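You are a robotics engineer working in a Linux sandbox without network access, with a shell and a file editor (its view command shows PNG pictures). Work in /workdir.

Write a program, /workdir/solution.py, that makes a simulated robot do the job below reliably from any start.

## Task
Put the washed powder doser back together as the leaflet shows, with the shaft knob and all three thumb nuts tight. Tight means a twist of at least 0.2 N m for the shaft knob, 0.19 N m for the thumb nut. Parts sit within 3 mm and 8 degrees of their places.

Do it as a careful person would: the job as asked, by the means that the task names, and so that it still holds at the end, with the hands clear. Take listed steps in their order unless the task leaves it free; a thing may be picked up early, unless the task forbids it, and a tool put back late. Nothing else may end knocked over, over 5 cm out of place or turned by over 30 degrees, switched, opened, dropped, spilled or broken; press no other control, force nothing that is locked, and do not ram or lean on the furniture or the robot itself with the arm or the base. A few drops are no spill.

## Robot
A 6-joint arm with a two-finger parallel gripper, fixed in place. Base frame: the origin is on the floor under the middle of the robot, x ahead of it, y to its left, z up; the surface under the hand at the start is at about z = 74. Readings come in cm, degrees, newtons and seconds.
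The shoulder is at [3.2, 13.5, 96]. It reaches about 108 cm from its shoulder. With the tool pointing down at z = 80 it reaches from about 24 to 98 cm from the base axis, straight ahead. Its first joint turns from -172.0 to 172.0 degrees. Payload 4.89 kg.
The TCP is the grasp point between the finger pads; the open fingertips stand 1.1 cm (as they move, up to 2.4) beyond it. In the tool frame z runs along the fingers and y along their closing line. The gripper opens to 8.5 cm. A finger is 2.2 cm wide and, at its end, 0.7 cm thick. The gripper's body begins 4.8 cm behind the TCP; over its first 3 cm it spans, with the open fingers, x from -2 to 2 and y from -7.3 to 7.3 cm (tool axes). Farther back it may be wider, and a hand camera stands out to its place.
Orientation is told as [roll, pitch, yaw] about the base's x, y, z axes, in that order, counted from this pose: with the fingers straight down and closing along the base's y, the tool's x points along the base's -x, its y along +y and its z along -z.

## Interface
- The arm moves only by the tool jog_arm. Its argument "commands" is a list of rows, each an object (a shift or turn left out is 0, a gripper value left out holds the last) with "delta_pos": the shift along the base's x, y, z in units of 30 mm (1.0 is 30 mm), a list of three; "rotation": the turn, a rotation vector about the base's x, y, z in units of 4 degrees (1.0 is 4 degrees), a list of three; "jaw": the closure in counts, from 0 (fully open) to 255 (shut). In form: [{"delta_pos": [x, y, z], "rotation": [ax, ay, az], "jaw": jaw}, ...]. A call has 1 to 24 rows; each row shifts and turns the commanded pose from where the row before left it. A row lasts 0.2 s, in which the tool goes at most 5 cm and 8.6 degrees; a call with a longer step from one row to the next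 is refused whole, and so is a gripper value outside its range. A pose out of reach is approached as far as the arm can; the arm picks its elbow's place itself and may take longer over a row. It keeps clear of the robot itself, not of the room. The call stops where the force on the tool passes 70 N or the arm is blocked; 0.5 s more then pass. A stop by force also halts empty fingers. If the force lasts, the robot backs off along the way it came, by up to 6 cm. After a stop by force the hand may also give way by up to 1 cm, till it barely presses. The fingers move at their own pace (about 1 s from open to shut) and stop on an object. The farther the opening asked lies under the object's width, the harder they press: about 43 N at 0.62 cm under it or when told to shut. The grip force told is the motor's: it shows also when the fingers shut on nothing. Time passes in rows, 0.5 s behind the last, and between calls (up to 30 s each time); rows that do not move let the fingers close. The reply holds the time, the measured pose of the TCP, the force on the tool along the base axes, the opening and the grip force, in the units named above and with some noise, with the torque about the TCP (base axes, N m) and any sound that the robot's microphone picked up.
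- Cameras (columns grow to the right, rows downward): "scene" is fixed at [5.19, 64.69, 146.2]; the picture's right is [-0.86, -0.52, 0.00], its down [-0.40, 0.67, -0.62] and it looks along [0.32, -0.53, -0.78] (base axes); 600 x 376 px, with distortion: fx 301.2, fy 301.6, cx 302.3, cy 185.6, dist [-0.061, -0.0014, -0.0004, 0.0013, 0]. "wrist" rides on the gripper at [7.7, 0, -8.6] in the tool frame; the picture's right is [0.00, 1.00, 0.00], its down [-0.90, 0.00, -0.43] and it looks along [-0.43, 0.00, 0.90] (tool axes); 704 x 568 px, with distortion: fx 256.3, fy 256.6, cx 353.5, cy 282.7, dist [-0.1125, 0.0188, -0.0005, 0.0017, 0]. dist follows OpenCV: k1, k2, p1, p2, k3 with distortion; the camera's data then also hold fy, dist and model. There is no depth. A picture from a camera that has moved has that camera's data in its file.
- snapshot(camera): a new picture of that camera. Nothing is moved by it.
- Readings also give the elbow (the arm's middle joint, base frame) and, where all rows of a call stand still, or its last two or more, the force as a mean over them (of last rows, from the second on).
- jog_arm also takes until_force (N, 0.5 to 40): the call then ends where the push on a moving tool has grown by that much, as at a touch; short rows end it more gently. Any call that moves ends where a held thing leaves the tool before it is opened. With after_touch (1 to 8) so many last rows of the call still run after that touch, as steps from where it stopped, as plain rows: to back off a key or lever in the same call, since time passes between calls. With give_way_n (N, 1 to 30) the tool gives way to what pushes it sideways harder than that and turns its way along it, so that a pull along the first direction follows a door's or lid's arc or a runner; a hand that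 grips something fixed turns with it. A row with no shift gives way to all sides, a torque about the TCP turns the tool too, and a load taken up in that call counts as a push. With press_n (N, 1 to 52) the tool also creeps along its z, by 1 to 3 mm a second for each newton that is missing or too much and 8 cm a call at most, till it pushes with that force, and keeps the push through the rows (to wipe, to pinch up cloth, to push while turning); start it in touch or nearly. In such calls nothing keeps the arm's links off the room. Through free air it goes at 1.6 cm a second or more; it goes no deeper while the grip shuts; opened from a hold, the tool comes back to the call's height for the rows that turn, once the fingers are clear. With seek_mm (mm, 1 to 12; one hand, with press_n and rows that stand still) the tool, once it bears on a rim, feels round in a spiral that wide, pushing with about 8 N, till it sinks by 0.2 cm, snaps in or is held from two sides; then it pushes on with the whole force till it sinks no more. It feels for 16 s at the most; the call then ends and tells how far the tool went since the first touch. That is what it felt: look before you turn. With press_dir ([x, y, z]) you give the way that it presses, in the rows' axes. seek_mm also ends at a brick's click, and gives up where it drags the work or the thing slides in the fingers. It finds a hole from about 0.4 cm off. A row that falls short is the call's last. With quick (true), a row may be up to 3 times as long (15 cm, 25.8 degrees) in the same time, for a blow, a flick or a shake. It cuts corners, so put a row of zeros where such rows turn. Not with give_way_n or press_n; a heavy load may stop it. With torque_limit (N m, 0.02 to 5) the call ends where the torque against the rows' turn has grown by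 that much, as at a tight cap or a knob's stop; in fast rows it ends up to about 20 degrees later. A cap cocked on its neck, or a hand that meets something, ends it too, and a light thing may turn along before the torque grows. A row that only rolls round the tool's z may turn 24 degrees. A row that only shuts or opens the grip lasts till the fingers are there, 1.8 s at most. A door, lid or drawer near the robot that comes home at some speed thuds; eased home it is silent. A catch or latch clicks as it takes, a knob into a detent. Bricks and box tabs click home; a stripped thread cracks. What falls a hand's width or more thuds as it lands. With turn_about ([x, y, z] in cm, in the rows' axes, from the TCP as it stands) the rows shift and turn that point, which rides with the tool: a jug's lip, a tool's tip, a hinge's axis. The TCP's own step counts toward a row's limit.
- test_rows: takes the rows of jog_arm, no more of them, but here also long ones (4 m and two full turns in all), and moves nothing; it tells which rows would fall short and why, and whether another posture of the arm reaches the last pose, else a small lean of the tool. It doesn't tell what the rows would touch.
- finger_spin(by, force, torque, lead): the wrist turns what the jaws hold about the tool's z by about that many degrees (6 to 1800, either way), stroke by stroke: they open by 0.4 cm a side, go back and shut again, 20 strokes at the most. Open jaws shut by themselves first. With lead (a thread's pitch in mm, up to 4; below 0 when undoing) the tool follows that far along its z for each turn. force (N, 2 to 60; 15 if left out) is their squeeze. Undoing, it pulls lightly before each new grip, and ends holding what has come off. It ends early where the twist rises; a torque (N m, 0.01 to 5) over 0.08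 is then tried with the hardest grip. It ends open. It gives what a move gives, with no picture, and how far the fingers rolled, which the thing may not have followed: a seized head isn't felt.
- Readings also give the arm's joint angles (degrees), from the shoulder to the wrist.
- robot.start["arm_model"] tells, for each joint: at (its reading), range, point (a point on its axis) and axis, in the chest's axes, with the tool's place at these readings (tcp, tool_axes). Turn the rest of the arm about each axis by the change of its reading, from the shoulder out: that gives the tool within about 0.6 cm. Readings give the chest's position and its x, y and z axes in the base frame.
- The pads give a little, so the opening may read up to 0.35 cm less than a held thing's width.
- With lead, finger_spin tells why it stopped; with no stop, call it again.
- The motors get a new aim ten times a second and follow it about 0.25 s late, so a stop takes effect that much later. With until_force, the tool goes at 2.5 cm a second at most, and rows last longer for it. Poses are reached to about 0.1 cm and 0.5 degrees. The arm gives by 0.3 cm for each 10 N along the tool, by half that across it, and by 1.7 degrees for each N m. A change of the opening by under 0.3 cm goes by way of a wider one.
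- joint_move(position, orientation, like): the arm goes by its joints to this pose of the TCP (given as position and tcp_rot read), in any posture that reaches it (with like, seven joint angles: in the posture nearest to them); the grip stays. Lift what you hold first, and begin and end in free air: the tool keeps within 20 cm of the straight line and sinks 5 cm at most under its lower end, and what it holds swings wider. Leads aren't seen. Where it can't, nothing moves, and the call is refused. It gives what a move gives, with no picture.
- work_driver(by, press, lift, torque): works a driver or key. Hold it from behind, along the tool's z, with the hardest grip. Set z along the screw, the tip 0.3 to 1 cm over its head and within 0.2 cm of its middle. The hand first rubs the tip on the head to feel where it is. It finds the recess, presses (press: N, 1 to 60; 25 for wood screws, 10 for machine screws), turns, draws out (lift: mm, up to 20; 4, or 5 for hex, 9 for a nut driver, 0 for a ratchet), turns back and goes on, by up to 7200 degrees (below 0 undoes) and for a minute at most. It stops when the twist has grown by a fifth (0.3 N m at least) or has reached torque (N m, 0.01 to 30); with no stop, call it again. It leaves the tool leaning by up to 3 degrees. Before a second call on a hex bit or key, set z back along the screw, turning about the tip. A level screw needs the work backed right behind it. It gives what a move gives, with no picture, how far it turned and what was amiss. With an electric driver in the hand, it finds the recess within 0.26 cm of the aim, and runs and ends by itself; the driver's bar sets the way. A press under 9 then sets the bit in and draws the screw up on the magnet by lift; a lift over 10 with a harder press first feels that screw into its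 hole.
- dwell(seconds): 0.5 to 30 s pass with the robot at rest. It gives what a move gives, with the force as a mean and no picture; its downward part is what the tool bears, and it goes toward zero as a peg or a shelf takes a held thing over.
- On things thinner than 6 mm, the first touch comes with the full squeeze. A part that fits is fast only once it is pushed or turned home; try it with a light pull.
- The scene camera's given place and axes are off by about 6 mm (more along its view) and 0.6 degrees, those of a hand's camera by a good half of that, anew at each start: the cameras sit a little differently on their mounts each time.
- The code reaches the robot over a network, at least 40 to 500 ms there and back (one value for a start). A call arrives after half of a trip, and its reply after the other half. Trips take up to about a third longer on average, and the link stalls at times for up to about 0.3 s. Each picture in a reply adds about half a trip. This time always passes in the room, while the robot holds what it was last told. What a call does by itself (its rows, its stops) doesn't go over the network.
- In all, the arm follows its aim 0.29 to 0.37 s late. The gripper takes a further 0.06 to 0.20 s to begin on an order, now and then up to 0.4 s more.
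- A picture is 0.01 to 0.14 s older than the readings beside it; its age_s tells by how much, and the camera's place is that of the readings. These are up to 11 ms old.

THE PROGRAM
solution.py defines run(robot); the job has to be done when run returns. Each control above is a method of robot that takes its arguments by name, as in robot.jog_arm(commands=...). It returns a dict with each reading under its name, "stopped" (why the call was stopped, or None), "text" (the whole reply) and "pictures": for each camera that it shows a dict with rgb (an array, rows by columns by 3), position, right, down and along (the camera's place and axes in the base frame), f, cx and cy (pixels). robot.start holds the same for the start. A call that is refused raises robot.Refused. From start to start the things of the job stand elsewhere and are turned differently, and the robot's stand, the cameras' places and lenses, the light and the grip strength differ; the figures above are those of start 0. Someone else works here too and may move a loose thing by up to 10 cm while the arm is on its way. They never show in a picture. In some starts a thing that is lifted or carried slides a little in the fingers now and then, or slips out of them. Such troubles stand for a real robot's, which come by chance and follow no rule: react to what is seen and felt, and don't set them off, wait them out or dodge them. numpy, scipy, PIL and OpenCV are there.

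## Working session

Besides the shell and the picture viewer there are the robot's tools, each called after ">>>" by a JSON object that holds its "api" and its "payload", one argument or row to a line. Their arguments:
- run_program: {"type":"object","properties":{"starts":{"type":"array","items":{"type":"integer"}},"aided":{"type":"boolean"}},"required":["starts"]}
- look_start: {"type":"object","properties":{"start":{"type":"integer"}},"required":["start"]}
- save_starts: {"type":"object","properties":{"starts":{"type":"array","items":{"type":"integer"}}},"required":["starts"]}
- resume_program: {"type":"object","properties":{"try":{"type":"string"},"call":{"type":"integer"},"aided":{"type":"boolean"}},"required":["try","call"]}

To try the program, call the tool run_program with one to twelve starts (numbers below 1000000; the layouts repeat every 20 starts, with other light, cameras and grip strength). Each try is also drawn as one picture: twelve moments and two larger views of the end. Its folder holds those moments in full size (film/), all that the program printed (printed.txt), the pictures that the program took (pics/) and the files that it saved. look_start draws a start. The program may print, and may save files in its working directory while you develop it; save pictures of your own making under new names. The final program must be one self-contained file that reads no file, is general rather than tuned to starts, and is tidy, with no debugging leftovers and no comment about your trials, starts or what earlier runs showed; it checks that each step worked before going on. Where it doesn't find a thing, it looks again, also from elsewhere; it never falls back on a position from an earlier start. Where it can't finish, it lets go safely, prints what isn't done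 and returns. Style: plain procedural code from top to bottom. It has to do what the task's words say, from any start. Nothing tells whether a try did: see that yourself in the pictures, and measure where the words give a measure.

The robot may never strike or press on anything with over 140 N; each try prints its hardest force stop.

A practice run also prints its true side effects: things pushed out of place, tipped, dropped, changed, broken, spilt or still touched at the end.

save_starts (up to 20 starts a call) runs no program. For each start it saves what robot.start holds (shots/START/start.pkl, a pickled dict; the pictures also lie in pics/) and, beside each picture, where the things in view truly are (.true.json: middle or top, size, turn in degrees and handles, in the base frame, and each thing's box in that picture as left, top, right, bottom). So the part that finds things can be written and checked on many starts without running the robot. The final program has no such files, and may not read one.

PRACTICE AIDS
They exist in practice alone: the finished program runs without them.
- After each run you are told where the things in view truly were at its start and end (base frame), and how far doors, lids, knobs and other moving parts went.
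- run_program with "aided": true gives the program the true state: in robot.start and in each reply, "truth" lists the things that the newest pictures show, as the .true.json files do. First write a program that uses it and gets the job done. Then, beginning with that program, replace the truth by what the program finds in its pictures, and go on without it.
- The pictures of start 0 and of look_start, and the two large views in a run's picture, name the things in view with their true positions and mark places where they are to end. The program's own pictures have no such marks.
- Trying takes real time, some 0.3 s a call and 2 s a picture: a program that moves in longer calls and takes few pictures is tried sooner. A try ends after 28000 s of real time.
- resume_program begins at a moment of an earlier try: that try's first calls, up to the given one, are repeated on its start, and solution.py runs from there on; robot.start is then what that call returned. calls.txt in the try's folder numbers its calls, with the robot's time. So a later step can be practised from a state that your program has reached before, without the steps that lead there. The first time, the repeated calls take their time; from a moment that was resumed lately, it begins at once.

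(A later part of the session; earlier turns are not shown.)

```bash
cd /workdir && cat src/e_move.py src/f_plan.py
```

```text
# ---------------------------------------------------------------- the arm

def note(reply):
    S.p = np.array(reply["position"], float)
    S.R = Rotation.from_euler("xyz", reply["tcp_rot"], degrees=True).as_matrix() @ FINGERS_DOWN
    S.reply, S.width, S.force = reply, reply["width"], np.array(reply["ft_force"], float)
    return reply["stopped"] or ("out of reach" if "out of reach" in reply.get("text", "") else None)


def aim_anew():
    S.aim, S.checks = (S.p, S.R), np.ones(5)


def jog(rows, **options):
    """Runs the rows and keeps count of the commanded pose; returns why they were stopped, or None."""
    for first in range(0, len(rows), 24):
        stopped = note(S.robot.jog_arm(commands=rows[first:first + 24], **options))
        for step in rows[first:first + 24]:
            S.aim = nudged(S.aim, np.r_[step["delta_pos"], step["rotation"]] * (3, 3, 3, 4, 4, 4))
        if stopped or "press_n" in options or "give_way_n" in options:
            aim_anew()
        if stopped:
            return stopped
    return None


def steady():
    """Sets the count of the commanded pose right by a reading in free air; all but its yaw scatters around it."""
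    error = np.r_[S.p - S.aim[0], turn_vector(S.R @ S.aim[1].T)]
    log("steady", error.round(2), S.checks[:3])  #DBG
    if np.abs(error[:3]).max() > 1 or np.abs(error[3:]).max() > 3:
        aim_anew()
    else:
        S.checks = np.minimum(S.checks + 1, 8)
        S.aim = nudged(S.aim, np.r_[np.clip(error[:5], -0.25, 0.25) / S.checks, error[5]])


def row(shift=(0, 0, 0), rotation=(0, 0, 0)):
    return {"delta_pos": [float(a) / 3 for a in shift], "rotation": [float(a) / 4 for a in rotation]}


def jaw_row(width):
    return {**row(), "jaw": int(np.clip(round((FULL_OPENING - width) * 30), 0, 255))}


def open_to(width):
    if abs(S.width - width) > 0.1:
        jog([jaw_row(width)])


def wrist_joints(p, R):
    """Where the three joints of the wrist are in this pose, from the hand to the forearm."""
    wrist = p - 24.2 * R[:, 2]
    offset = wrist - S.pivot
    across = about_z(heading(offset) - np.degrees(np.arcsin(13.3 / max(np.hypot(*offset[:2]), 14))))[:, 1]
    middle = wrist - 10 * unit(np.cross(R[:, 2], across))
    return np.array([wrist, middle, middle - 13.3 * across])


def yaw_of(R):
    """The tool's yaw, its lean left aside."""
    M = R @ FINGERS_DOWN
    return np.degrees(np.arctan2(M[1, 0] - M[0, 1], M[0, 0] + M[1, 1]))


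def twist(p, R):
    """How far the last joint is from its middle in this pose."""
    joints = wrist_joints(p, R)
    return heading((joints[1] - joints[0]) @ R)


def stretch(p, R):
    """The distance from shoulder to wrist in this pose; the straight arm spans 81.7."""
    return float(np.linalg.norm(wrist_joints(p, R)[2] - S.pivot))


def swing(p, R):
    """The first joint's angle in this pose; beyond -108 the forearm meets the pole on the robot's stand."""
    return heading(wrist_joints(p, R)[2] - S.pivot)


def leeway(p, R):
    """How much nearer the wrist may come to the shoulder; under the shoulder's level the stand is in its way."""
    offset = wrist_joints(p, R)[2] - S.pivot
    return np.linalg.norm(offset) - 18 + min(0, offset[2])


def reachable(p, R):
    return leeway(p, R) > 1 and stretch(p, R) < 81 and abs(twist(p, R)) < 166 and swing(p, R) > -104


def pulled_in(pose):
    """The pose, shifted till it is in reach and the arm is clear of its own column and of the pole."""
    p, R = pose
    while leeway(p, R) < 0:
        p = p + 0.3 * unit((p - S.pivot) * [1, 1, 0])
    while -150 < swing(p, R) < -106:
        p = S.pivot + about_z(0.5) @ (p - S.pivot)
    while stretch(p, R) > 81 and apart(p, S.pivot) > 40:
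        p = p + 0.3 * unit((S.pivot - p) * [1, 1, 0])
    return p, R


def above(pose, height):
    return pose[0] + height * UP, pose[1]


def backed(tool, distance):
    return tool[0] - distance * tool[1][:, 2], tool[1]


def poses_between(start, end, step):
    """The way from pose to pose: round the robot's column, and with the last joint inside its range."""
    (p0, R0), (p1, R1) = start, end
    a0, a1 = p0 - S.pivot, p1 - S.pivot
    arc = wrap(heading(a1) - heading(a0))
    yaw0, yaw1 = yaw_of(R0), yaw_of(R1)
    spin = wrap(yaw1 - yaw0)
    spin += 360 * round((twist(p1, R1) - twist(p0, R0) + arc - spin) / 360)
    lean0, lean1 = turn_vector(R0 @ tool_axes(yaw0).T), turn_vector(R1 @ tool_axes(yaw1).T)

    def blend(first, last, t):
        bend = arc if abs(arc) > 40 else 0
        return about_z(bend * t) @ (first + t * (about_z(-bend) @ last - first))

    def pose_at(t):
        return S.pivot + blend(a0, a1, t), turn(blend(lean0, lean1, t)) @ tool_axes(yaw0 + spin * t)

    fine = [pose_at(t) for t in np.linspace(0, 1, 21)]
    count = max(20 * max(np.linalg.norm(b[0] - a[0]) / step, np.linalg.norm(turn_vector(b[1] @ a[1].T)) / 8)
                for a, b in zip(fine, fine[1:]))
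    return [start, *[pulled_in(pose_at(t)) for t in np.linspace(0, 1, int(np.ceil(count)) + 1)[1:-1]], end]


def rows_between(start, end, step):
    poses = poses_between(start, end, step)
    return [row(b[0] - a[0], turn_vector(b[1] @ a[1].T)) for a, b in zip(poses, poses[1:])]


def move(*poses, step=4.0, rest=0):
    """Goes through the poses, pausing at each corner."""
    rows, last = [], S.aim
    for pose in poses:
        rows += ([row()] if rows else []) + rows_between(last, pose, step)
        last = pose
    stopped = jog(rows + [row()] * rest)
    if stopped:
        raise Hitch(f"the move ended early ({stopped})")


def advance(way, length, force, pace=0.5):
    """Goes this way by length, or till it meets this force; tells whether it did."""
    count, (p, R), checks = max(1, int(np.ceil(length / pace))), S.aim, S.checks
    stopped = jog([row(way * length / count)] * count, until_force=force)
    if stopped:
        S.aim, S.checks = (p + way * ((S.p - p) @ way), R), np.where(np.abs(np.r_[way, 0, 0]) > 0.3, 1, checks)
    return bool(stopped)


def look():
    return make_view(S.robot.snapshot(camera="wrist")["pictures"]["wrist"], S.width)


def camera_at(point, yaw, lean=0.0):
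    """The tool pose that puts the camera at this point."""
    R = tool_axes(yaw, lean)
    return np.array(point, float) - R @ CAMERA_IN_TOOL, R


# ---------------------------------------------------------------- room for the gripper

def lathe(*profile, at=(0, 0)):
    """Points on the skin of a round body, given as (radius, height) pairs."""
    rings = []
    for a, b in zip(np.array(profile, float), profile[1:]):
        for radius, z in np.linspace(a, b, int(np.linalg.norm(b - a) / 0.45) + 2):
            angles = np.linspace(0, 2 * np.pi, int(radius * 18) + 1, endpoint=False)
            rings.append(np.c_[at[0] + radius * np.cos(angles), at[1] + radius * np.sin(angles), z + 0 * angles])
    return np.vstack(rings)


def block(*spans):
    return box_corners(*[np.linspace(low, high, int((high - low) / 0.5) + 2) for low, high in spans])


BODIES = {
    "white disc": lathe((7.2, 0), (7.2, 1), (1.6, 1), (1.6, 2.6), (0, 2.6)),
    "blue disc": lathe((7.2, 0), (7.2, 0.8), (1.6, 0.8), (1.6, 2.2), (0, 2.2)),
    "ring": lathe((1.6, 0), (1.6, 1.2), (1, 1.2)),
    "sleeve": lathe((1.6, 0), (1.6, 4.6), (1.3, 4.6)),
    "knob": lathe((1.4, 0), (1.64, 0.9), (1.64, 2.2), (0, 2.2)),
    "nut": lathe((0.87, 0), (1.2, 0.45), (1.2, 1.6), (0, 1.6)),
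    "wiper": np.r_[block((-4.35, 4.35), (-1.1, 1.1), (0, 1.2)), block((0.4, 4), (-0.15, 0.15), (-1.2, 0))],
    "bridge": block((-11.6, 11.6), (-2.2, 2.2), (0, 1)),
    "hopper": lathe((1.6, 0), (1.6, 2.8), (2, 2.9), (4.5, 7.1), (4.6, 11.3), (4.3, 11.3)),
    "screen": lathe((4.2, 0), (4.2, 0.5), (0.7, 0.5), (0.7, 3), (0, 3)),
    "lid": lathe((4.7, 0), (4.7, 1), (1.05, 1), (1.05, 3.1), (0, 3.1)),
    "doser": np.vstack([
        block((-8.5, 8.5), (-12.5, 12.5), (3.6, 4)), lathe((7.4, 4.5), (0.9, 4.5), (0.9, 10.4), (0.4, 11.6)),
        lathe((1, 4), (1, 10.3), (0.4, 12.7), at=WIPER_POST),
        *[lathe((0.8, 4), (0.8, 11.2), (0.4, 11.2), (0.4, 13.2), at=at) for at in BRIDGE_POSTS],
        *[lathe((0.9, 0), (0.9, 3.5), at=at) for at in rectangle(7.2, 11.2)]]),
}
HEIGHTS = {kind: body[:, 2].max() for kind, body in BODIES.items()}
EITHER_WAY_UP = ("sleeve", "ring", "bridge")

# The ways in which a part can lie on the table, as turns from upright; the first is its usual one.
LIES = {**{kind: [(0, 0, 0), (0, 14, 0)] for kind in BODIES},
        **{kind: [(0, 0, 0), (0, 90, 0)] for kind in ("sleeve", "ring")},
        **{kind: [(0, 0, 0), (0, 14, 0), (0, 165, 0)] for kind in ("white disc", "blue disc")},
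        "screen": [(0, 0, 0), (0, 14, 0), (0, 146, 0)],
        "lid": [(0, 0, 0), (0, 14, 0), (0, 152, 0), (0, 180, 0)],
        "nut": [(0, 0, 0), (0, 50, 0), (0, 90, 0), (0, 180, 0)],
        "knob": [(0, 0, 0), (0, 75, 0), (0, 180, 0)],
        "hopper": [(0, 0, 0), (0, 67, 0), (0, 90, 0), (0, 180, 0)],
        "wiper": [(0, -14, 0), (52, 0, 0), (-52, 0, 0), (90, 0, 0), (-90, 0, 0), (180, 0, 0), (0, 90, 0)]}
MIDDLES = {kind: (body.min(0) + body.max(0)) / 2 for kind, body in BODIES.items()}


def resting(kind, R, at, level=TABLE):
    """The pose of a part that is turned like this and rests on the level, its middle over at."""
    body = BODIES[kind] @ R.T
    return np.r_[at[:2] - (body.min(0) + body.max(0))[:2] / 2, level - body[:, 2].min()], R


def standing(pose):
    return tilt_of(pose[1]) < 30


def normalised(kind, pose):
    """The same pose, told with the right side up where the part has none."""
    if kind in EITHER_WAY_UP and pose[1][2, 2] < -0.1:
        return compose(pose, (HEIGHTS[kind] * UP, turn([180, 0, 0])))
    return pose


def form_of(part):
    return (SHAPES if standing(part.pose) else WHOLES)[part.kind]


def middle_of(part):
    return place(part.pose, MIDDLES[part.kind])


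def without(parts, part):
    return [other for other in parts if other is not part]


def solid(mask, size):
    return cv2.morphologyEx(mask.astype(np.uint8), cv2.MORPH_OPEN, np.ones((size, size))) > 0


def table_grid():
    """Cells over all the table: in the doser's frame, and in the robot's."""
    local = plan_grid((0, 0), 68, 0.4)
    return local, S.base[0][:2] + local @ S.base[1][:2, :2].T


def map_table(views):
    """Notes the table's outline, and points on the leaflet behind the doser."""
    local, grid = table_grid()
    table, seen = fused([table_view(view) for view in views], grid, TABLE, "table")
    S.outline = ConvexHull(grid[solid(table > 0.7, 12)]).equations
    leaflet = solid((cv2.medianBlur(table, 5) < 0.4) & seen & (local[..., 0] > 9), 24)
    for strip, line in zip(leaflet[::3], local[::3]):
        if strip.any() and abs(line[0, 1]) < 62:
            u, v = line[strip.argmax()]
            slope = [(u + 0.45 * z + back, v, z) for z in range(28) for back in range(0, 28 - z, 2)]
            S.leaflet = np.r_[S.leaflet, place(S.base, slope)]


def map_holders(views):
    """Notes points on the black holders, of which only the hopper's is tall.

    What is known of them gives way where three of these views show the place.
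    """
    views, (_, grid), points = [table_view(view) for view in views], table_grid(), []
    vacant, tall = on_table(grid) > 3, False
    for part in S.loose:
        for core in place(part.pose, CORES[part.kind]) if part.kind != "wiper" else ():
            distance = np.linalg.norm(grid - core[:2], axis=-1)
            vacant, tall = vacant & (distance > FEET[part.kind] + 0.6), tall | (part.kind == "hopper") & (distance < 6)
    for height in np.arange(0.6, 3.7, 0.5):
        black = solid((fused(views, grid, TABLE + height, "holder")[0] > 0.8) & vacant & (tall | (height < 2)), 3)
        points.append(np.c_[grid[black], np.full(black.sum(), TABLE + height)])
    old, new = S.holders, np.vstack(points)
    if len(old):
        old, new = old[times_seen(views, old) < 3], new[times_seen(views, new) >= 3]
    S.holders = np.r_[old, new]


def times_seen(views, points):
    return sum(sees(view, project(view, points)).astype(int) for view in views)


def obstacles(but=None):
    things = [place(part.pose, BODIES[part.kind]) for part in S.loose + S.fitted if part is not but]
    return np.vstack([place(S.base, BODIES["doser"]), S.leaflet, S.holders, *things])


def unhidden(views, middle, but=None):
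    """The views without the places where a known thing may hide a part that has its middle here."""
    points = surroundings(obstacles(but), middle, middle[2] + 1)[0]
    return [masked(view, points, 0.4) for view in views]


def surroundings(points, middle, lowest=TABLE):
    """The obstacles that the gripper can meet near middle, and the tall ones that the wrist can meet."""
    near = (np.linalg.norm(points[:, :2] - middle[:2], axis=1) < 26) & (points[:, 2] > lowest)
    return points[near], points[points[:, 2] > TABLE + 4][::3]


def gripper_boxes(width, opening):
    """The gripper between two openings, as boxes (low and high corner) on one side of the tool."""
    inner, outer, tip = width / 2, opening / 2, tip_depth(width)
    link = np.linspace(outer + 3.05, max(outer + 3.05, 6.7), 4)
    return np.array([[(-1.1, inner, -30), (1.1, outer + 0.8, tip)],
                     [(-1.35, inner, -30), (1.35, outer + 1.5, tip - 1.5)],
                     [(-1.95, inner, -30), (1.95, link[0], tip - 3.6)],
                     [(-1.6, inner, -30), (1.6, link[1] + 0.1, -3.2)],
                     [(-2, 0, -30), (2, link[2], -4.5)],
                     [(-2, 0, -30), (2, link[3], -5.6)],
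                     [(-5.6, 0, -30), (10.2, 1.8, -7.9)],
                     [(-3.9, 0, -30), (3.9, 3.9, -9.9)]])


def box_feet(tool, boxes):
    """The lowest level of each box."""
    up = tool[1][2]
    return tool[0][2] + (boxes[:, :, ::2] * up[::2]).min(1).sum(1) - abs(up[1]) * boxes[:, 1, 1]


def clearance(tool, boxes, scene):
    """The least gap around gripper and wrist as they come into this pose, from above or along the fingers."""
    points, tall = scene
    feet = box_feet(tool, boxes) - TABLE
    gap = min(feet[1:].min(), np.inf if feet[0] > 0.1 else -2)
    for joint in wrist_joints(*tool):
        gap = min(gap, joint[2] - TABLE - 7, np.linalg.norm(tall - joint, axis=1).min() - 7)
    for rise in (0, 1.2, 2.5, 4, 6) if tool[1][2, 2] > -0.995 else (0,):
        local = (points - tool[0] - rise * UP) @ tool[1]
        local[:, 1] = np.abs(local[:, 1])
        local = local[(local[:, 2] < 4.5) & (local[:, 1] < 9.5) & (np.abs(local[:, 0] - 2.3) < 10.2)]
        for low, high in boxes if len(local) else ():
            beyond = np.maximum(low - local, local - high)
            gap = min(gap, (np.linalg.norm(np.maximum(beyond, 0), axis=1) + np.minimum(beyond.max(1), 0)).min())
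    return gap


def ease(tool, grip, spare, scene, enough, headroom):
    """How well the gripper fits into this pose, opened by spare: up to enough, and below 0 where it touches."""
    if not (reachable(*tool) and reachable(*above(tool, headroom))):
        return -np.inf
    gap = clearance(tool, gripper_boxes(grip.width, grip.width + spare), scene)
    return min(gap, enough) + 3 * min(gap - 0.1, 0)


def best_of(options):
    """The option whose first item is the greatest."""
    return max(options, key=lambda option: option[0], default=(-np.inf, None))


# ---------------------------------------------------------------- choosing a grip

# For each part: the width that the fingers close on, and the height of their tips over the part's foot.
GRIPS = {"white disc": (3.2, 1.25), "blue disc": (3.2, 1.0), "ring": (3.2, 0.2), "sleeve": (3.2, 3.3),
         "knob": (3.4, 0.9), "nut": (2.4, 0.45), "wiper": (2.2, 0.25), "bridge": (0.96, 0.2),
         "hopper": (0.45, 8.8), "screen": (1.36, 1.3), "lid": (2.1, 1.35)}
SCREWED = ("knob", "nut")
LEANS = (0, -12, 12, -24, 24, -36, 36)


def grip_spots(kind, lean):
    """Where on a part the fingers may close: x, y, the tool's yaw, the width, and what speaks against it."""
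    yaws, width = range(0, 360, 60 if kind == "knob" else 15), GRIPS[kind][0]
    if kind == "bridge":
        beside_hole = [(0, y, yaw, width, 0) for y in (-1.72, 1.72) for yaw in (0, 180) if lean == 0]
        return beside_hole + [(x, 0, yaw, 4.4, 0.05 + 0.03 * abs(x))
                              for x in (0, -2.7, 2.7, -5, 5, -7.5, 7.5) for yaw in (0, 180)]
    if kind == "wiper":
        return [(x, 0, yaw, width, 0.05 * abs(x + 1)) for x in (-2, -1, 0, 1, 2, 3) for yaw in (0, 180)]
    if kind == "hopper":
        return [(*about_z(yaw)[:2, 1] * side, yaw, width, 0) for yaw in yaws for side in (-4.38, 4.38)]
    return [(*about_z(yaw)[:2, 0] * off, yaw, width, 0.3 * abs(off)) for yaw in yaws
            for off in ((0,) if kind in SCREWED else (0, -0.55, 0.55))]


def upright_grips(kind, leans):
    """The grips on a standing part: the tool's pose in its frame, the width, and what speaks against each."""
    for lean in leans:
        edge = 0.7 * np.clip(lean / 25, -1, 1)
        z = GRIPS[kind][1] + (1.1 - abs(edge)) * np.sin(np.radians(abs(lean)))
        for x, y, yaw, width, cost in grip_spots(kind, lean):
            R = tool_axes(yaw, lean)
            yield SimpleNamespace(pose=(np.array([x, y, z]) - R @ (edge, 0, tip_depth(width)), R),
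                                  width=width, cost=cost + 0.008 * abs(lean), lie=turn(LIES[kind][0]))


def ranked(part, grips, points):
    """The grips that the part can be taken with where it lies, the best first, each with its rating.

    A grip counts for less each time that one like it was tried in this step of the job.
    """
    scene, options, best = surroundings(points, part.pose[0], TABLE + 0.1), [], -np.inf
    for grip in grips:
        if 0.75 - grip.cost > best - 0.4:
            tool = compose(part.pose, grip.pose)
            rating = ease(tool, grip, SPARE, scene, 0.75, 4) - grip.cost - 0.0005 * abs(twist(*tool))
            rating -= 0.5 * sum(apart(tool[0], p) < 1.5 and np.trace(tool[1] @ R.T) > 2.6 for p, R in S.tried)
            options, best = options + [(rating, grip)], max(best, rating)
    return sorted([option for option in options if option[0] > -2], key=lambda option: -option[0])


def seat_scene(seat, but=None):
    return surroundings(obstacles(but), seat[0], seat[0][2] - 1.5)


def plan_setting(kind, grip, seat, scene):
    """The best of the ways in which a part that is held in this grip sits alike on its seat: rating and pose."""
    options, count = [], 24 if kind == "knob" else SIDES.get(kind, 24)
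    for k in range(count):
        pose = compose(seat, level_pose(0, 0, 0, 360 * k / count))
        tool = compose(pose, grip.pose)
        rating = ease(tool, grip, 0.55, scene, 0.5, ENTRIES[kind] + 1)
        options.append((rating - 0.0005 * abs(twist(*tool) - 160 * (kind in SCREWED)), pose))
    return best_of(options)


def plan_grip(part, seat):
    """The grip with the most room both where a standing part is and at its seat: its rating and the grip."""
    scene, best = seat_scene(seat, part), (-np.inf, None)
    grips = upright_grips(part.kind, (0,) if part.kind in SCREWED else LEANS)
    for rating, grip in ranked(part, grips, obstacles(part)):
        if rating + 0.4 < best[0]:
            break
        best = best_of([best, (rating + plan_setting(part.kind, grip, seat, scene)[0], grip)])
    return best


def way_out(part):
    """The least level shift that takes a part clear of what hangs over it."""
    body, (points, _) = place(part.pose, BODIES[part.kind]), surroundings(obstacles(part), part.pose[0])
    beside = cKDTree(points)
    overhead = cKDTree(points[points[:, 2] > body[:, 2].max() + 0.3][:, :2].reshape(-1, 2))
    room = min(0.3, beside.query(body)[0].min()) - 0.05
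    for length in np.arange(0, 9, 0.75):
        for way in [about_z(angle)[:, 0] for angle in range(0, 360, 20)] if length else [0 * UP]:
            if overhead.query((body + length * way)[:, :2], distance_upper_bound=0.55)[0].min() > 0.55 and all(
                    beside.query(body + t * way, distance_upper_bound=1)[0].min() > room
                    for t in np.arange(0.4, length + 0.4, 0.4)):
                return length * way
    return 0 * UP
```

```bash
cd /workdir && ls runs/031_start2004/pics | head -6; ls runs/031_start2004/film; cat runs/031_start2004/pics/$(ls runs/031_start2004/pics | grep json | sed -n 50p); awk '$2>900 && $2<1430' runs/031_start2004/calls.txt | awk '{printf "%s:%s:%s ", $1,$2,substr($4,1,4)}'
```

```text
000_scene.json
000_scene.png
000_wrist.json
000_wrist.png
003_wrist.json
003_wrist.png
00_0s.png
01_62s.png
02_114s.png
03_192s.png
04_312s.png
05_482s.png
06_753s.png
07_933s.png
08_1152s.png
09_1421s.png
10_1754s.png
11_2087s.png
{"position": [45.1, 22.71, 95.64], "right": [0.4819, 0.8762, 0.003], "down": [0.7884, -0.4351, 0.4348], "along": [0.3823, -0.2073, -0.9005], "f": 256.3, "cx": 353.5, "cy": 282.7, "fy": 256.6, "dist": [-0.1125, 0.0188, -0.0005, 0.0017, 0], "model": "radial", "age_s": 0.021}419:900.1:jog_ 420:902.3:jog_ 421:902.6:snap 422:908.4:jog_ 423:909.6:jog_ 424:909.8:snap 425:914.8:jog_ 426:916.3:jog_ 427:916.5:snap 428:918.3:jog_ 429:918.5:snap 430:920.1:jog_ 431:922.1:jog_ 432:923.8:jog_ 433:925.0:jog_ 434:925.2:snap 435:927.6:jog_ 436:933.3:jog_ 437:934.3:jog_ 438:937.4:jog_ 439:938.8:jog_ 440:941.2:jog_ 441:946.3:jog_ 442:946.5:snap 443:951.9:jog_ 444:952.1:snap 445:957.5:jog_ 446:957.7:snap 447:966.7:jog_ 448:969.0:jog_ 449:969.2:snap 450:975.0:jog_ 451:976.3:jog_ 452:976.5:snap 453:981.7:jog_ 454:981.9:snap 455:983.7:jog_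 456:983.9:snap 457:985.5:jog_ 458:987.8:jog_ 459:989.2:jog_ 460:990.4:jog_ 461:990.6:snap 462:993.0:jog_ 463:998.1:jog_ 464:1001.1:jog_ 465:1002.4:jog_ 466:1005.0:jog_ 467:1009.5:jog_ 468:1009.7:snap 469:1014.7:jog_ 470:1014.9:snap 471:1019.9:jog_ 472:1020.1:snap 473:1029.5:jog_ 474:1031.6:jog_ 475:1031.8:snap 476:1037.6:jog_ 477:1038.8:jog_ 478:1039.1:snap 479:1045.0:jog_ 480:1046.6:jog_ 481:1048.9:jog_ 482:1049.1:snap 483:1053.3:jog_ 484:1053.5:snap 485:1057.7:jog_ 486:1058.0:snap 487:1064.4:jog_ 488:1066.1:jog_ 489:1066.3:snap 490:1072.1:jog_ 491:1073.3:jog_ 492:1073.6:snap 493:1077.4:jog_ 494:1079.1:jog_ 495:1084.6:jog_ 496:1084.8:snap 497:1089.0:jog_ 498:1089.2:snap 499:1093.4:jog_ 500:1093.6:snap 501:1100.7:jog_ 502:1102.4:jog_ 503:1102.6:snap 504:1108.4:jog_ 505:1109.6:jog_ 506:1109.8:snap 507:1115.8:jog_ 508:1117.4:jog_ 509:1119.7:jog_ 510:1119.9:snap 511:1124.1:jog_ 512:1124.3:snap 513:1128.5:jog_ 514:1128.8:snap 515:1138.4:jog_ 516:1140.0:jog_ 517:1140.2:snap 518:1146.1:jog_ 519:1147.3:jog_ 520:1147.5:snap 521:1150.6:jog_ 522:1152.2:jog_ 523:1153.9:jog_ 524:1155.5:jog_ 525:1161.0:jog_ 526:1161.2:snap 527:1165.4:jog_ 528:1165.7:snap 529:1169.9:jog_ 530:1170.1:snap 531:1180.3:jog_ 532:1181.9:jog_ 533:1182.1:snap 534:1188.0:jog_ 535:1189.2:jog_ 536:1189.4:snap 537:1192.2:jog_ 538:1193.4:jog_ 539:1193.6:snap 540:1195.4:jog_ 541:1195.7:snap 542:1197.3:jog_ 543:1201.7:jog_ 544:1202.9:jog_ 545:1206.0:jog_ 546:1207.6:jog_ 547:1213.1:jog_ 548:1213.3:snap 549:1217.5:jog_ 550:1217.8:snap 551:1222.0:jog_ 552:1222.2:snap 553:1231.1:jog_ 554:1233.5:jog_ 555:1233.8:snap 556:1238.8:jog_ 557:1239.0:snap 558:1244.0:jog_ 559:1244.2:snap 560:1257.7:jog_ 561:1259.7:jog_ 562:1259.9:snap 563:1265.8:jog_ 564:1267.0:jog_ 565:1267.2:snap 566:1272.2:jog_ 567:1273.6:jog_ 568:1273.8:snap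 569:1275.6:jog_ 570:1275.8:snap 571:1277.5:jog_ 572:1279.5:jog_ 573:1281.1:jog_ 574:1282.4:jog_ 575:1282.6:snap 576:1285.0:jog_ 577:1288.6:jog_ 578:1291.7:jog_ 579:1293.1:jog_ 580:1295.5:jog_ 581:1300.6:jog_ 582:1300.8:snap 583:1305.9:jog_ 584:1306.1:snap 585:1311.1:jog_ 586:1311.3:snap 587:1321.3:jog_ 588:1323.3:jog_ 589:1323.6:snap 590:1329.4:jog_ 591:1330.6:jog_ 592:1330.8:snap 593:1336.7:jog_ 594:1338.1:jog_ 595:1339.8:jog_ 596:1340.0:snap 597:1341.8:jog_ 598:1342.0:snap 599:1343.7:jog_ 600:1346.3:jog_ 601:1348.0:jog_ 602:1349.2:jog_ 603:1349.4:snap 604:1351.8:jog_ 605:1356.9:jog_ 606:1360.0:jog_ 607:1361.4:jog_ 608:1363.8:jog_ 609:1368.5:jog_ 610:1368.7:snap 611:1374.3:jog_ 612:1374.5:snap 613:1379.9:jog_ 614:1380.2:snap 615:1391.2:jog_ 616:1393.5:jog_ 617:1393.7:snap 618:1399.6:jog_ 619:1400.8:jog_ 620:1401.0:snap 621:1404.6:jog_ 622:1404.8:snap 623:1406.7:jog_ 624:1406.9:snap 625:1408.5:jog_ 626:1410.2:jog_ 627:1411.6:jog_ 628:1412.8:jog_ 629:1413.1:snap 630:1415.4:jog_ 631:1421.3:jog_ 632:1424.2:jog_ 633:1424.4:snap 634:1426.0:jog_ 635:1429.5:jog_ 636:1429.7:snap 
```

```bash
cd /workdir && cat src/g_turn.py src/h_hand.py
```

```text
# ---------------------------------------------------------------- righting a part, or bringing it within reach

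# The heights on a round part's axis at which it can be gripped when it lies.
WAISTS = {"sleeve": (3.5, 2.3), "ring": (0.6,), "nut": (1.0, 0.75), "knob": (1.5, 1.3)}

# How thick the flat parts are at their edge.
EDGES = {"white disc": 1.0, "blue disc": 0.8, "screen": 0.5, "lid": 1.0}


def laying_pose(pose, grip):
    """The tool's pose for setting a part down in this pose, with the fingertips just off the table."""
    tool = compose(pose, grip.pose)
    return above(tool, max(0, TABLE + 0.2 - box_feet(tool, gripper_boxes(grip.width, grip.width))[0]))


def rising_axes(kind, R):
    """The axes of a lying part of which one should be turned upward next."""
    if kind == "wiper":
        return [R[:, 2] if abs(R[2, 0]) > 0.7 else -R[:, 0]]
    if kind not in (*WAISTS, "hopper"):
        return []
    if R[2, 2] < -0.7:
        return [R @ about_z(yaw)[:, 0] for yaw in range(0, 360, 30)]
    return [R[:, 2], -R[:, 2]] if kind in EITHER_WAY_UP else [R[:, 2]]


def tipping_holds(kind, R, axis, across):
    """Where a lying part may be held while this axis is turned up: the width and the points."""
    if kind == "wiper":
        spots, raised = ((-1, 1), 0) if abs(R[2, 0]) > 0.7 else ((-2.2,), 0.4)
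        return 2.2 * abs(across[1]) + 1.2 * abs(across[2]), [(x, 0, 0.6) + raised * R[2] for x in spots]
    if kind == "hopper" and R[2, 2] < -0.7:
        return 3.2, [1.4 * UP]
    if kind == "hopper":
        return 1.1, [10.6 * UP + side * across for side in (-4.25, 4.25)]
    heights = [HEIGHTS[kind] - z if axis @ R[:, 2] < -0.5 else z for z in WAISTS[kind]]
    return GRIPS[kind][0], [z * UP for z in heights]


def tipping_grips(kind, pose):
    """The grips across a lying part with which it can be set down a quarter turn nearer to standing."""
    for axis in rising_axes(kind, pose[1]):
        closing = unit(np.cross(axis, UP))
        lie = turn(closing * np.degrees(np.arccos(axis[2]))) @ pose[1]
        if kind == "wiper" and lie[2, 2] > 0.9:
            lie = about_z(heading(lie[:, 0])) @ turn(LIES[kind][0])
        width, points = tipping_holds(kind, pose[1], axis, closing @ pose[1])
        leans = (63, 56, 49, 42, 35) if kind == "hopper" else (35, 42, 49, 56)
        for lean, side, point, edge, depth in product(leans, (1, -1), points, (0, -0.6, 0.6), (1.2, 0.7, 0.35)):
            fingers = turn(-lean * closing) @ np.cross(axis, closing)
            R = np.c_[np.cross(side * closing, fingers), side * closing, fingers]
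            tool = place(pose, point) - R @ (edge, 0, tip_depth(width) - depth), R
            grip = SimpleNamespace(pose=compose(invert(pose), tool), width=width, lie=lie)
            laid = resting(kind, lie, (0, 0))
            laying = laying_pose(laid, grip)
            fall = laying[0][2] - compose(laid, grip.pose)[0][2]
            grip.cost = 0.3 * abs(edge) + 0.4 * (1.2 - depth) + fall + 0.01 * (63 - lean) * (kind == "hopper")
            boxes = gripper_boxes(width, width + SPARE)
            if box_feet(laying, boxes)[1:].min() > TABLE + 0.6 and box_feet(tool, boxes).min() > TABLE + 0.1:
                yield grip


def edge_grips(kind, pose):
    """The grips on the edge of a flat part with which it is set down aslant and the right side up.

    Where the part lies too level for the hand, the fingers come wide open and lift its edge as they close.
    """
    body, middle = place(pose, BODIES[kind]), place(pose, MIDDLES[kind])
    for yaw, side in product(range(0, 360, 15), (1, -1)):
        fingers, width = about_z(yaw)[:, 0], EDGES[kind]
        closed = SimpleNamespace(width=width, lie=turn(29 * np.cross(UP, fingers)), pose=(
            width / 2 * UP - (FEET[kind] - 1.7 + tip_depth(width)) * fingers,
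            np.c_[np.cross(side * UP, fingers), side * UP, fingers]))
        way = pose[1] @ fingers
        lift = max(0, 29 + np.degrees(np.arcsin(way[2])))
        lifted = turn(lift * unit(np.cross(UP, way))) @ pose[1]
        tool = compose(resting(kind, lifted, middle + 0.02 * lift * way, body[:, 2].min()), closed.pose)
        local = place(invert(tool), body)
        opening = 2 * np.abs(local[(np.abs(local[:, 0]) < 1.1) & (local[:, 2] < 2.4), 1]).max(initial=0)
        if width / 2 < opening < FULL_OPENING - SPARE:
            yield SimpleNamespace(pose=compose(invert(pose), tool), width=opening, cost=0.01 * lift, closed=closed)


def righting_grips(kind, pose):
    return list((edge_grips if kind in EDGES else tipping_grips)(kind, pose))


def least_cost(grips):
    return min([grip.cost for grip in grips] + [1])


def rough_grips(kind, pose, drawback):
    """Grips across a part (the hopper's spout), good enough to bring it to a place with more room."""
    body = place(pose, BODIES[kind])
    spots = place(pose, CORES[kind] + (1.3 * UP if kind == "hopper" else BODIES[kind].mean(0)))
    holds = [(0, 0.4), (-0.6, 0.4), (0.6, 0.4)] if len(spots) == 1 else [(0, 0.4), (0, -0.05)]
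    for spot, yaw, lean, (edge, depth) in product(spots, range(0, 360, 12), (0, -18, 18, -36, 36, -54, 54), holds):
        R = tool_axes(yaw, lean)
        local = (body - spot) @ R
        across = local[np.abs(local[:, 0] + edge) < 1.1, 1]
        width = np.ptp(across) if len(across) else np.inf
        if width < (7 if len(spots) == 1 else 2 * FEET[kind] + 1.8):
            tool = spot + R @ (-edge, (across.min() + across.max()) / 2, depth - tip_depth(width)), R
            rise = max(0, body[:, 2].min() + 0.25 - box_feet(tool, gripper_boxes(width, width))[0])
            cost = 0.004 * abs(lean) + 0.3 * abs(edge) - 0.5 * depth + rise + 0.1 * (width - 2 * FEET[kind])
            if rise < 0.7:
                yield SimpleNamespace(pose=compose(invert(pose), above(tool, rise)),
                                      width=width, lie=pose[1], cost=drawback + cost)


def free_spots(points, near):
    """Places on the table with room around them, well within reach."""
    grid = plan_grid(S.pivot, 78, 3)
    reach = np.linalg.norm(grid - S.pivot[:2], axis=-1)
    usable = (on_table(grid) > 12) & (reach > 40) & (reach < 76)
    room = cKDTree(points[:, :2]).query(grid)[0]
    score = usable * (10 + np.minimum(room, 14) - 0.05 * np.linalg.norm(grid - near[:2], axis=-1))
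    return [np.r_[grid[cell], TABLE] for _, cell in peaks_of(score, grid, 0, 10, 4)]


def plan_laying(part, grip):
    """Where to set a part down from this grip so that it is easy to take again: the rating and its pose."""
    points, options, best = obstacles(part), [], (-np.inf, None)
    beside = cKDTree(points[:, :2])
    for rank, spot in enumerate(free_spots(points, part.pose[0])):
        scene = surroundings(points, spot)
        for yaw in range(0, 360, 30):
            pose = resting(part.kind, about_z(yaw) @ grip.lie, spot)
            tool, room = laying_pose(pose, grip), beside.query(place(pose, BODIES[part.kind])[:, :2])[0].min()
            options.append((ease(tool, grip, SPARE, scene, 0.5, 4) + min(room - 2, 0)
                            - 0.02 * rank - 0.0005 * abs(twist(*tool)), pose))
    for rating, pose in sorted(options, key=lambda option: -option[0]):
        if rating < best[0] + 0.25:
            break
        if not standing(normalised(part.kind, pose)):
            laid = SimpleNamespace(kind=part.kind, pose=pose)
            grips = sorted(righting_grips(part.kind, pose), key=lambda grip: grip.cost)
            rating += best_of(ranked(laid, grips, points))[0] - 0.75 + least_cost(grips)
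        best = best_of([best, (rating, pose)])
    return best


def plan_detour(part, seat):
    """How to set a part down elsewhere, nearer to standing if it lies: the rating, the grip and the new pose."""
    kind, best = part.kind, (-np.inf, None, None)
    fine = list(upright_grips(kind, range(-48, 49, 8))) if standing(part.pose) else righting_grips(kind, part.pose)
    grips = sorted([*fine, *rough_grips(kind, part.pose, least_cost(fine) + 1)], key=lambda grip: grip.cost)
    for rating, grip in ranked(part, grips, obstacles(part))[:8]:
        if rating + 0.2 < best[0]:
            break
        laying, pose = plan_laying(part, getattr(grip, "closed", grip))
        best = best_of([best, (rating + laying, grip, pose)])
    rating, grip, pose = best
    if grip and standing(part.pose):
        rating = min(rating, plan_grip(SimpleNamespace(kind=kind, pose=pose), seat)[0])
    return rating, grip, pose


# ---------------------------------------------------------------- getting about

def hang(R):
    """How far the gripper or what it holds reaches under the TCP."""
    depth = -box_feet((0 * UP, R), gripper_boxes(0, S.width)).min()
    if S.held is None:
        return depth
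    return max(depth, -(place(invert(S.grip.pose), BODIES[S.held.kind]) @ R[2]).min())


def go(*poses, step=4.0):
    """Goes through the poses and comes to rest in free air."""
    move(*poses, step=min(step, 2.5) if S.held else step, rest=2)
    steady()


def is_clear(way, points):
    """Whether the gripper and what it holds keep their distance from these points in all poses of the way."""
    boxes, beside = gripper_boxes(0, S.width), cKDTree(points)
    load = place(invert(S.grip.pose), BODIES[S.held.kind][::3]) if S.held else np.zeros((1, 3))
    return all(beside.query(place(pose, load), distance_upper_bound=2)[0].min() > 1.7
               and clearance(pose, boxes, surroundings(points, pose[0])) > 1.2 for pose in way)


def travel(goal):
    """Goes to the goal: with empty hand over the top of everything, with a part no higher than need be."""
    start, corners = S.aim, []
    if apart(S.p, goal[0]) > 1.5 or np.linalg.norm(turn_vector(goal[1] @ S.R.T)) > 8:
        points, depth = obstacles(), max(hang(R) for _, R in poses_between(start, goal, 50))
        top = max([TABLE + 13.2] + [place(part.pose, BODIES[part.kind])[:, 2].max() for part in S.fitted + S.loose])
        least = (TABLE + 5 if S.held else top + 1.5) + depth
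        for height in np.arange(least, max(top + 1.5 + depth, TABLE + 32) + 2.5, 2.5):
            ends = [pulled_in(above(pose, max(0, height - pose[0][2]))) for pose in (start, goal)]
            if is_clear(poses_between(*ends, 2)[-2:0:-1], points[points[:, 2] > TABLE + 2]):
                break
        corners = [pose for pose, end in zip(ends, (start, goal)) if pose[0][2] > end[0][2] + 0.3]
    go(*corners, goal)


def shoot(point, yaw, lean=0.0):
    """A picture with the camera at this point, or as near to it as reach and room allow."""
    p, R = camera_at(point, yaw, lean)
    outward = unit((p - S.pivot) * [1, 1, 0])
    p = p + outward * max(0, 32 - apart(p - 24.2 * R[:, 2], S.pivot))
    pose, points = pulled_in((p, R)), obstacles()
    excess = twist(*pose) - np.clip(twist(*pose), -160, 160)
    pose = pose[0], pose[1] @ about_z(excess)
    while clearance(pose, gripper_boxes(0, S.width), surroundings(points, pose[0])) < 1.5:
        pose = pulled_in(above(pose, 2))
    try:
        travel(pose)
    except Hitch as hitch:
        if "out of reach" not in str(hitch):
            raise
        jog([row()] * 3)
    return look()


def views_around(point, height, sides=(-110, 0, 110)):
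    """Pictures of this point from several sides, counted from the robot's."""
    yaws = [heading(point - S.pivot) + side for side in sides]
    return [shoot(point + about_z(yaw) @ (-0.45 * height, 0, height), yaw) for yaw in yaws]


# ---------------------------------------------------------------- taking and leaving a part

def remeasure(part, views):
    """Measures a loose part anew; False if the last view doesn't show it where it was."""
    views = unhidden(views, place(part.pose, MIDDLES[part.kind] + HEIGHTS[part.kind] / 3 * UP), part)
    form, least = form_of(part), 0.2 if part.kind in EDGES and not standing(part.pose) else 0.35
    pose = fit(views, form, part.pose, part.slack, (7, 4, 2.5, 1.5))[0]
    support = fit(views[-1:], form, pose, np.divide(part.slack, 20), (1.5,))[2]
    log("remeasure", part.kind, (pose[0] - part.pose[0]).round(2), turn_vector(pose[1] @ part.pose[1].T).round(1), round(support, 2))  #DBG
    if support > least:
        part.pose = pose
    return support > least


def depth_in(kind, grip):
    """How far the gripper has to draw back from this grip till the fingers are clear of the part."""
    local = place(invert(grip.pose), BODIES[kind])
    return tip_depth(grip.width) - local[np.abs(local[:, 0]) < 1.5, 2].min()


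def holding():
    return S.held is not None and 0.45 * min(S.grip.width, GRIPS[S.held.kind][0]) < S.width < S.grip.width + 0.6


def check_hold():
    if not holding():
        raise Hitch("it slipped out of the fingers")


def let_go(spare):
    """Opens a little and draws the fingers back from the held part."""
    open_to(max(S.width, S.grip.width) + spare)
    distance = depth_in(S.held.kind, S.grip) + 1
    S.held = None
    clear = pulled_in(backed(S.aim, distance))
    go(clear, pulled_in(above(clear, max(1, 7 - distance))), step=1.5)


def take(part, grip):
    """Grips a loose part and lifts it clear."""
    kind, views, clear = part.kind, [], depth_in(part.kind, grip)
    log("take", kind, part.pose[0].round(1), "tilt", round(tilt_of(part.pose[1])), "grip", grip.pose[0].round(2), round(grip.width, 2), "lean", round(tilt_of(compose(part.pose, grip.pose)[1] @ FINGERS_DOWN)))  #DBG
    S.focus = part.pose[0]
    S.tried.append(compose(part.pose, grip.pose))
    if part.slack == FREE:
        views = views_around(middle_of(part), 16 + 0.7 * HEIGHTS[kind], (-70, 70))
    for way_there, distance in ((travel, clear + 10), (go, clear + 2.5)):
        way_there(pulled_in(backed(compose(part.pose, grip.pose), distance)))
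        open_to(grip.width + SPARE)
        views.append(look())
        if not remeasure(part, views):
            S.loose = without(S.loose, part)
            raise Hitch("it isn't where it was")
    tool = compose(part.pose, grip.pose)
    go(backed(tool, clear + 0.6))
    way = tool[1][:, 2]
    advance(way, (tool[0] - S.aim[0]) @ way, 6)
    log("down", (S.p - tool[0]).round(2), S.force)  #DBG
    S.held, S.grip, S.loose = part, SimpleNamespace(**vars(grip)), without(S.loose, part)
    if (tool[0] - S.p) @ way > 0.4:
        let_go(SPARE)
        raise Hitch("the fingers met something on their way down")
    jog([jaw_row(0)])
    jog([row()] * 2)
    S.grip = getattr(grip, "closed", S.grip)
    log("shut", S.width, S.reply["finger_force"], (S.p - tool[0]).round(2), S.force)  #DBG
    if not holding():
        S.phantoms.append(middle_of(part))
        let_go(SPARE)
        raise Hitch("the fingers didn't close on it")
    view = look()
    if part.slack != FREE and standing(part.pose):
        remeasure(part, [view])
    if not hasattr(grip, "closed"):
        S.grip.pose = compose(invert(part.pose), view.tool)
    log("grip", (S.grip.pose[0] - grip.pose[0]).round(2), turn_vector(S.grip.pose[1] @ grip.pose[1].T).round(1))  #DBG
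    shift = way_out(part)
    if shift.any():
        log("way out", shift.round(1))  #DBG
        advance(UP, 0.3, 15)
        advance(unit(shift), np.linalg.norm(shift), 12)
    if advance(UP, 3.5, 15) and holding():
        let_go(SPARE)
        raise Hitch("it is caught under something")
    check_hold()


def lay_down(pose):
    """Sets the held part down on the table in this pose."""
    part, tool = S.held, laying_pose(pose, S.grip)
    S.focus = None
    travel(above(tool, 3))
    check_hold()
    advance(-UP, 3.1, 4, 0.3)
    log("laid", part.kind, pose[0].round(1), "tilt", round(tilt_of(pose[1])), (S.p - tool[0]).round(2), S.width)  #DBG
    S.focus = pose[0]
    let_go(SPARE)
    if not inspect(part.kind, pose):
        raise Hitch("it didn't stay where it was set down")
```

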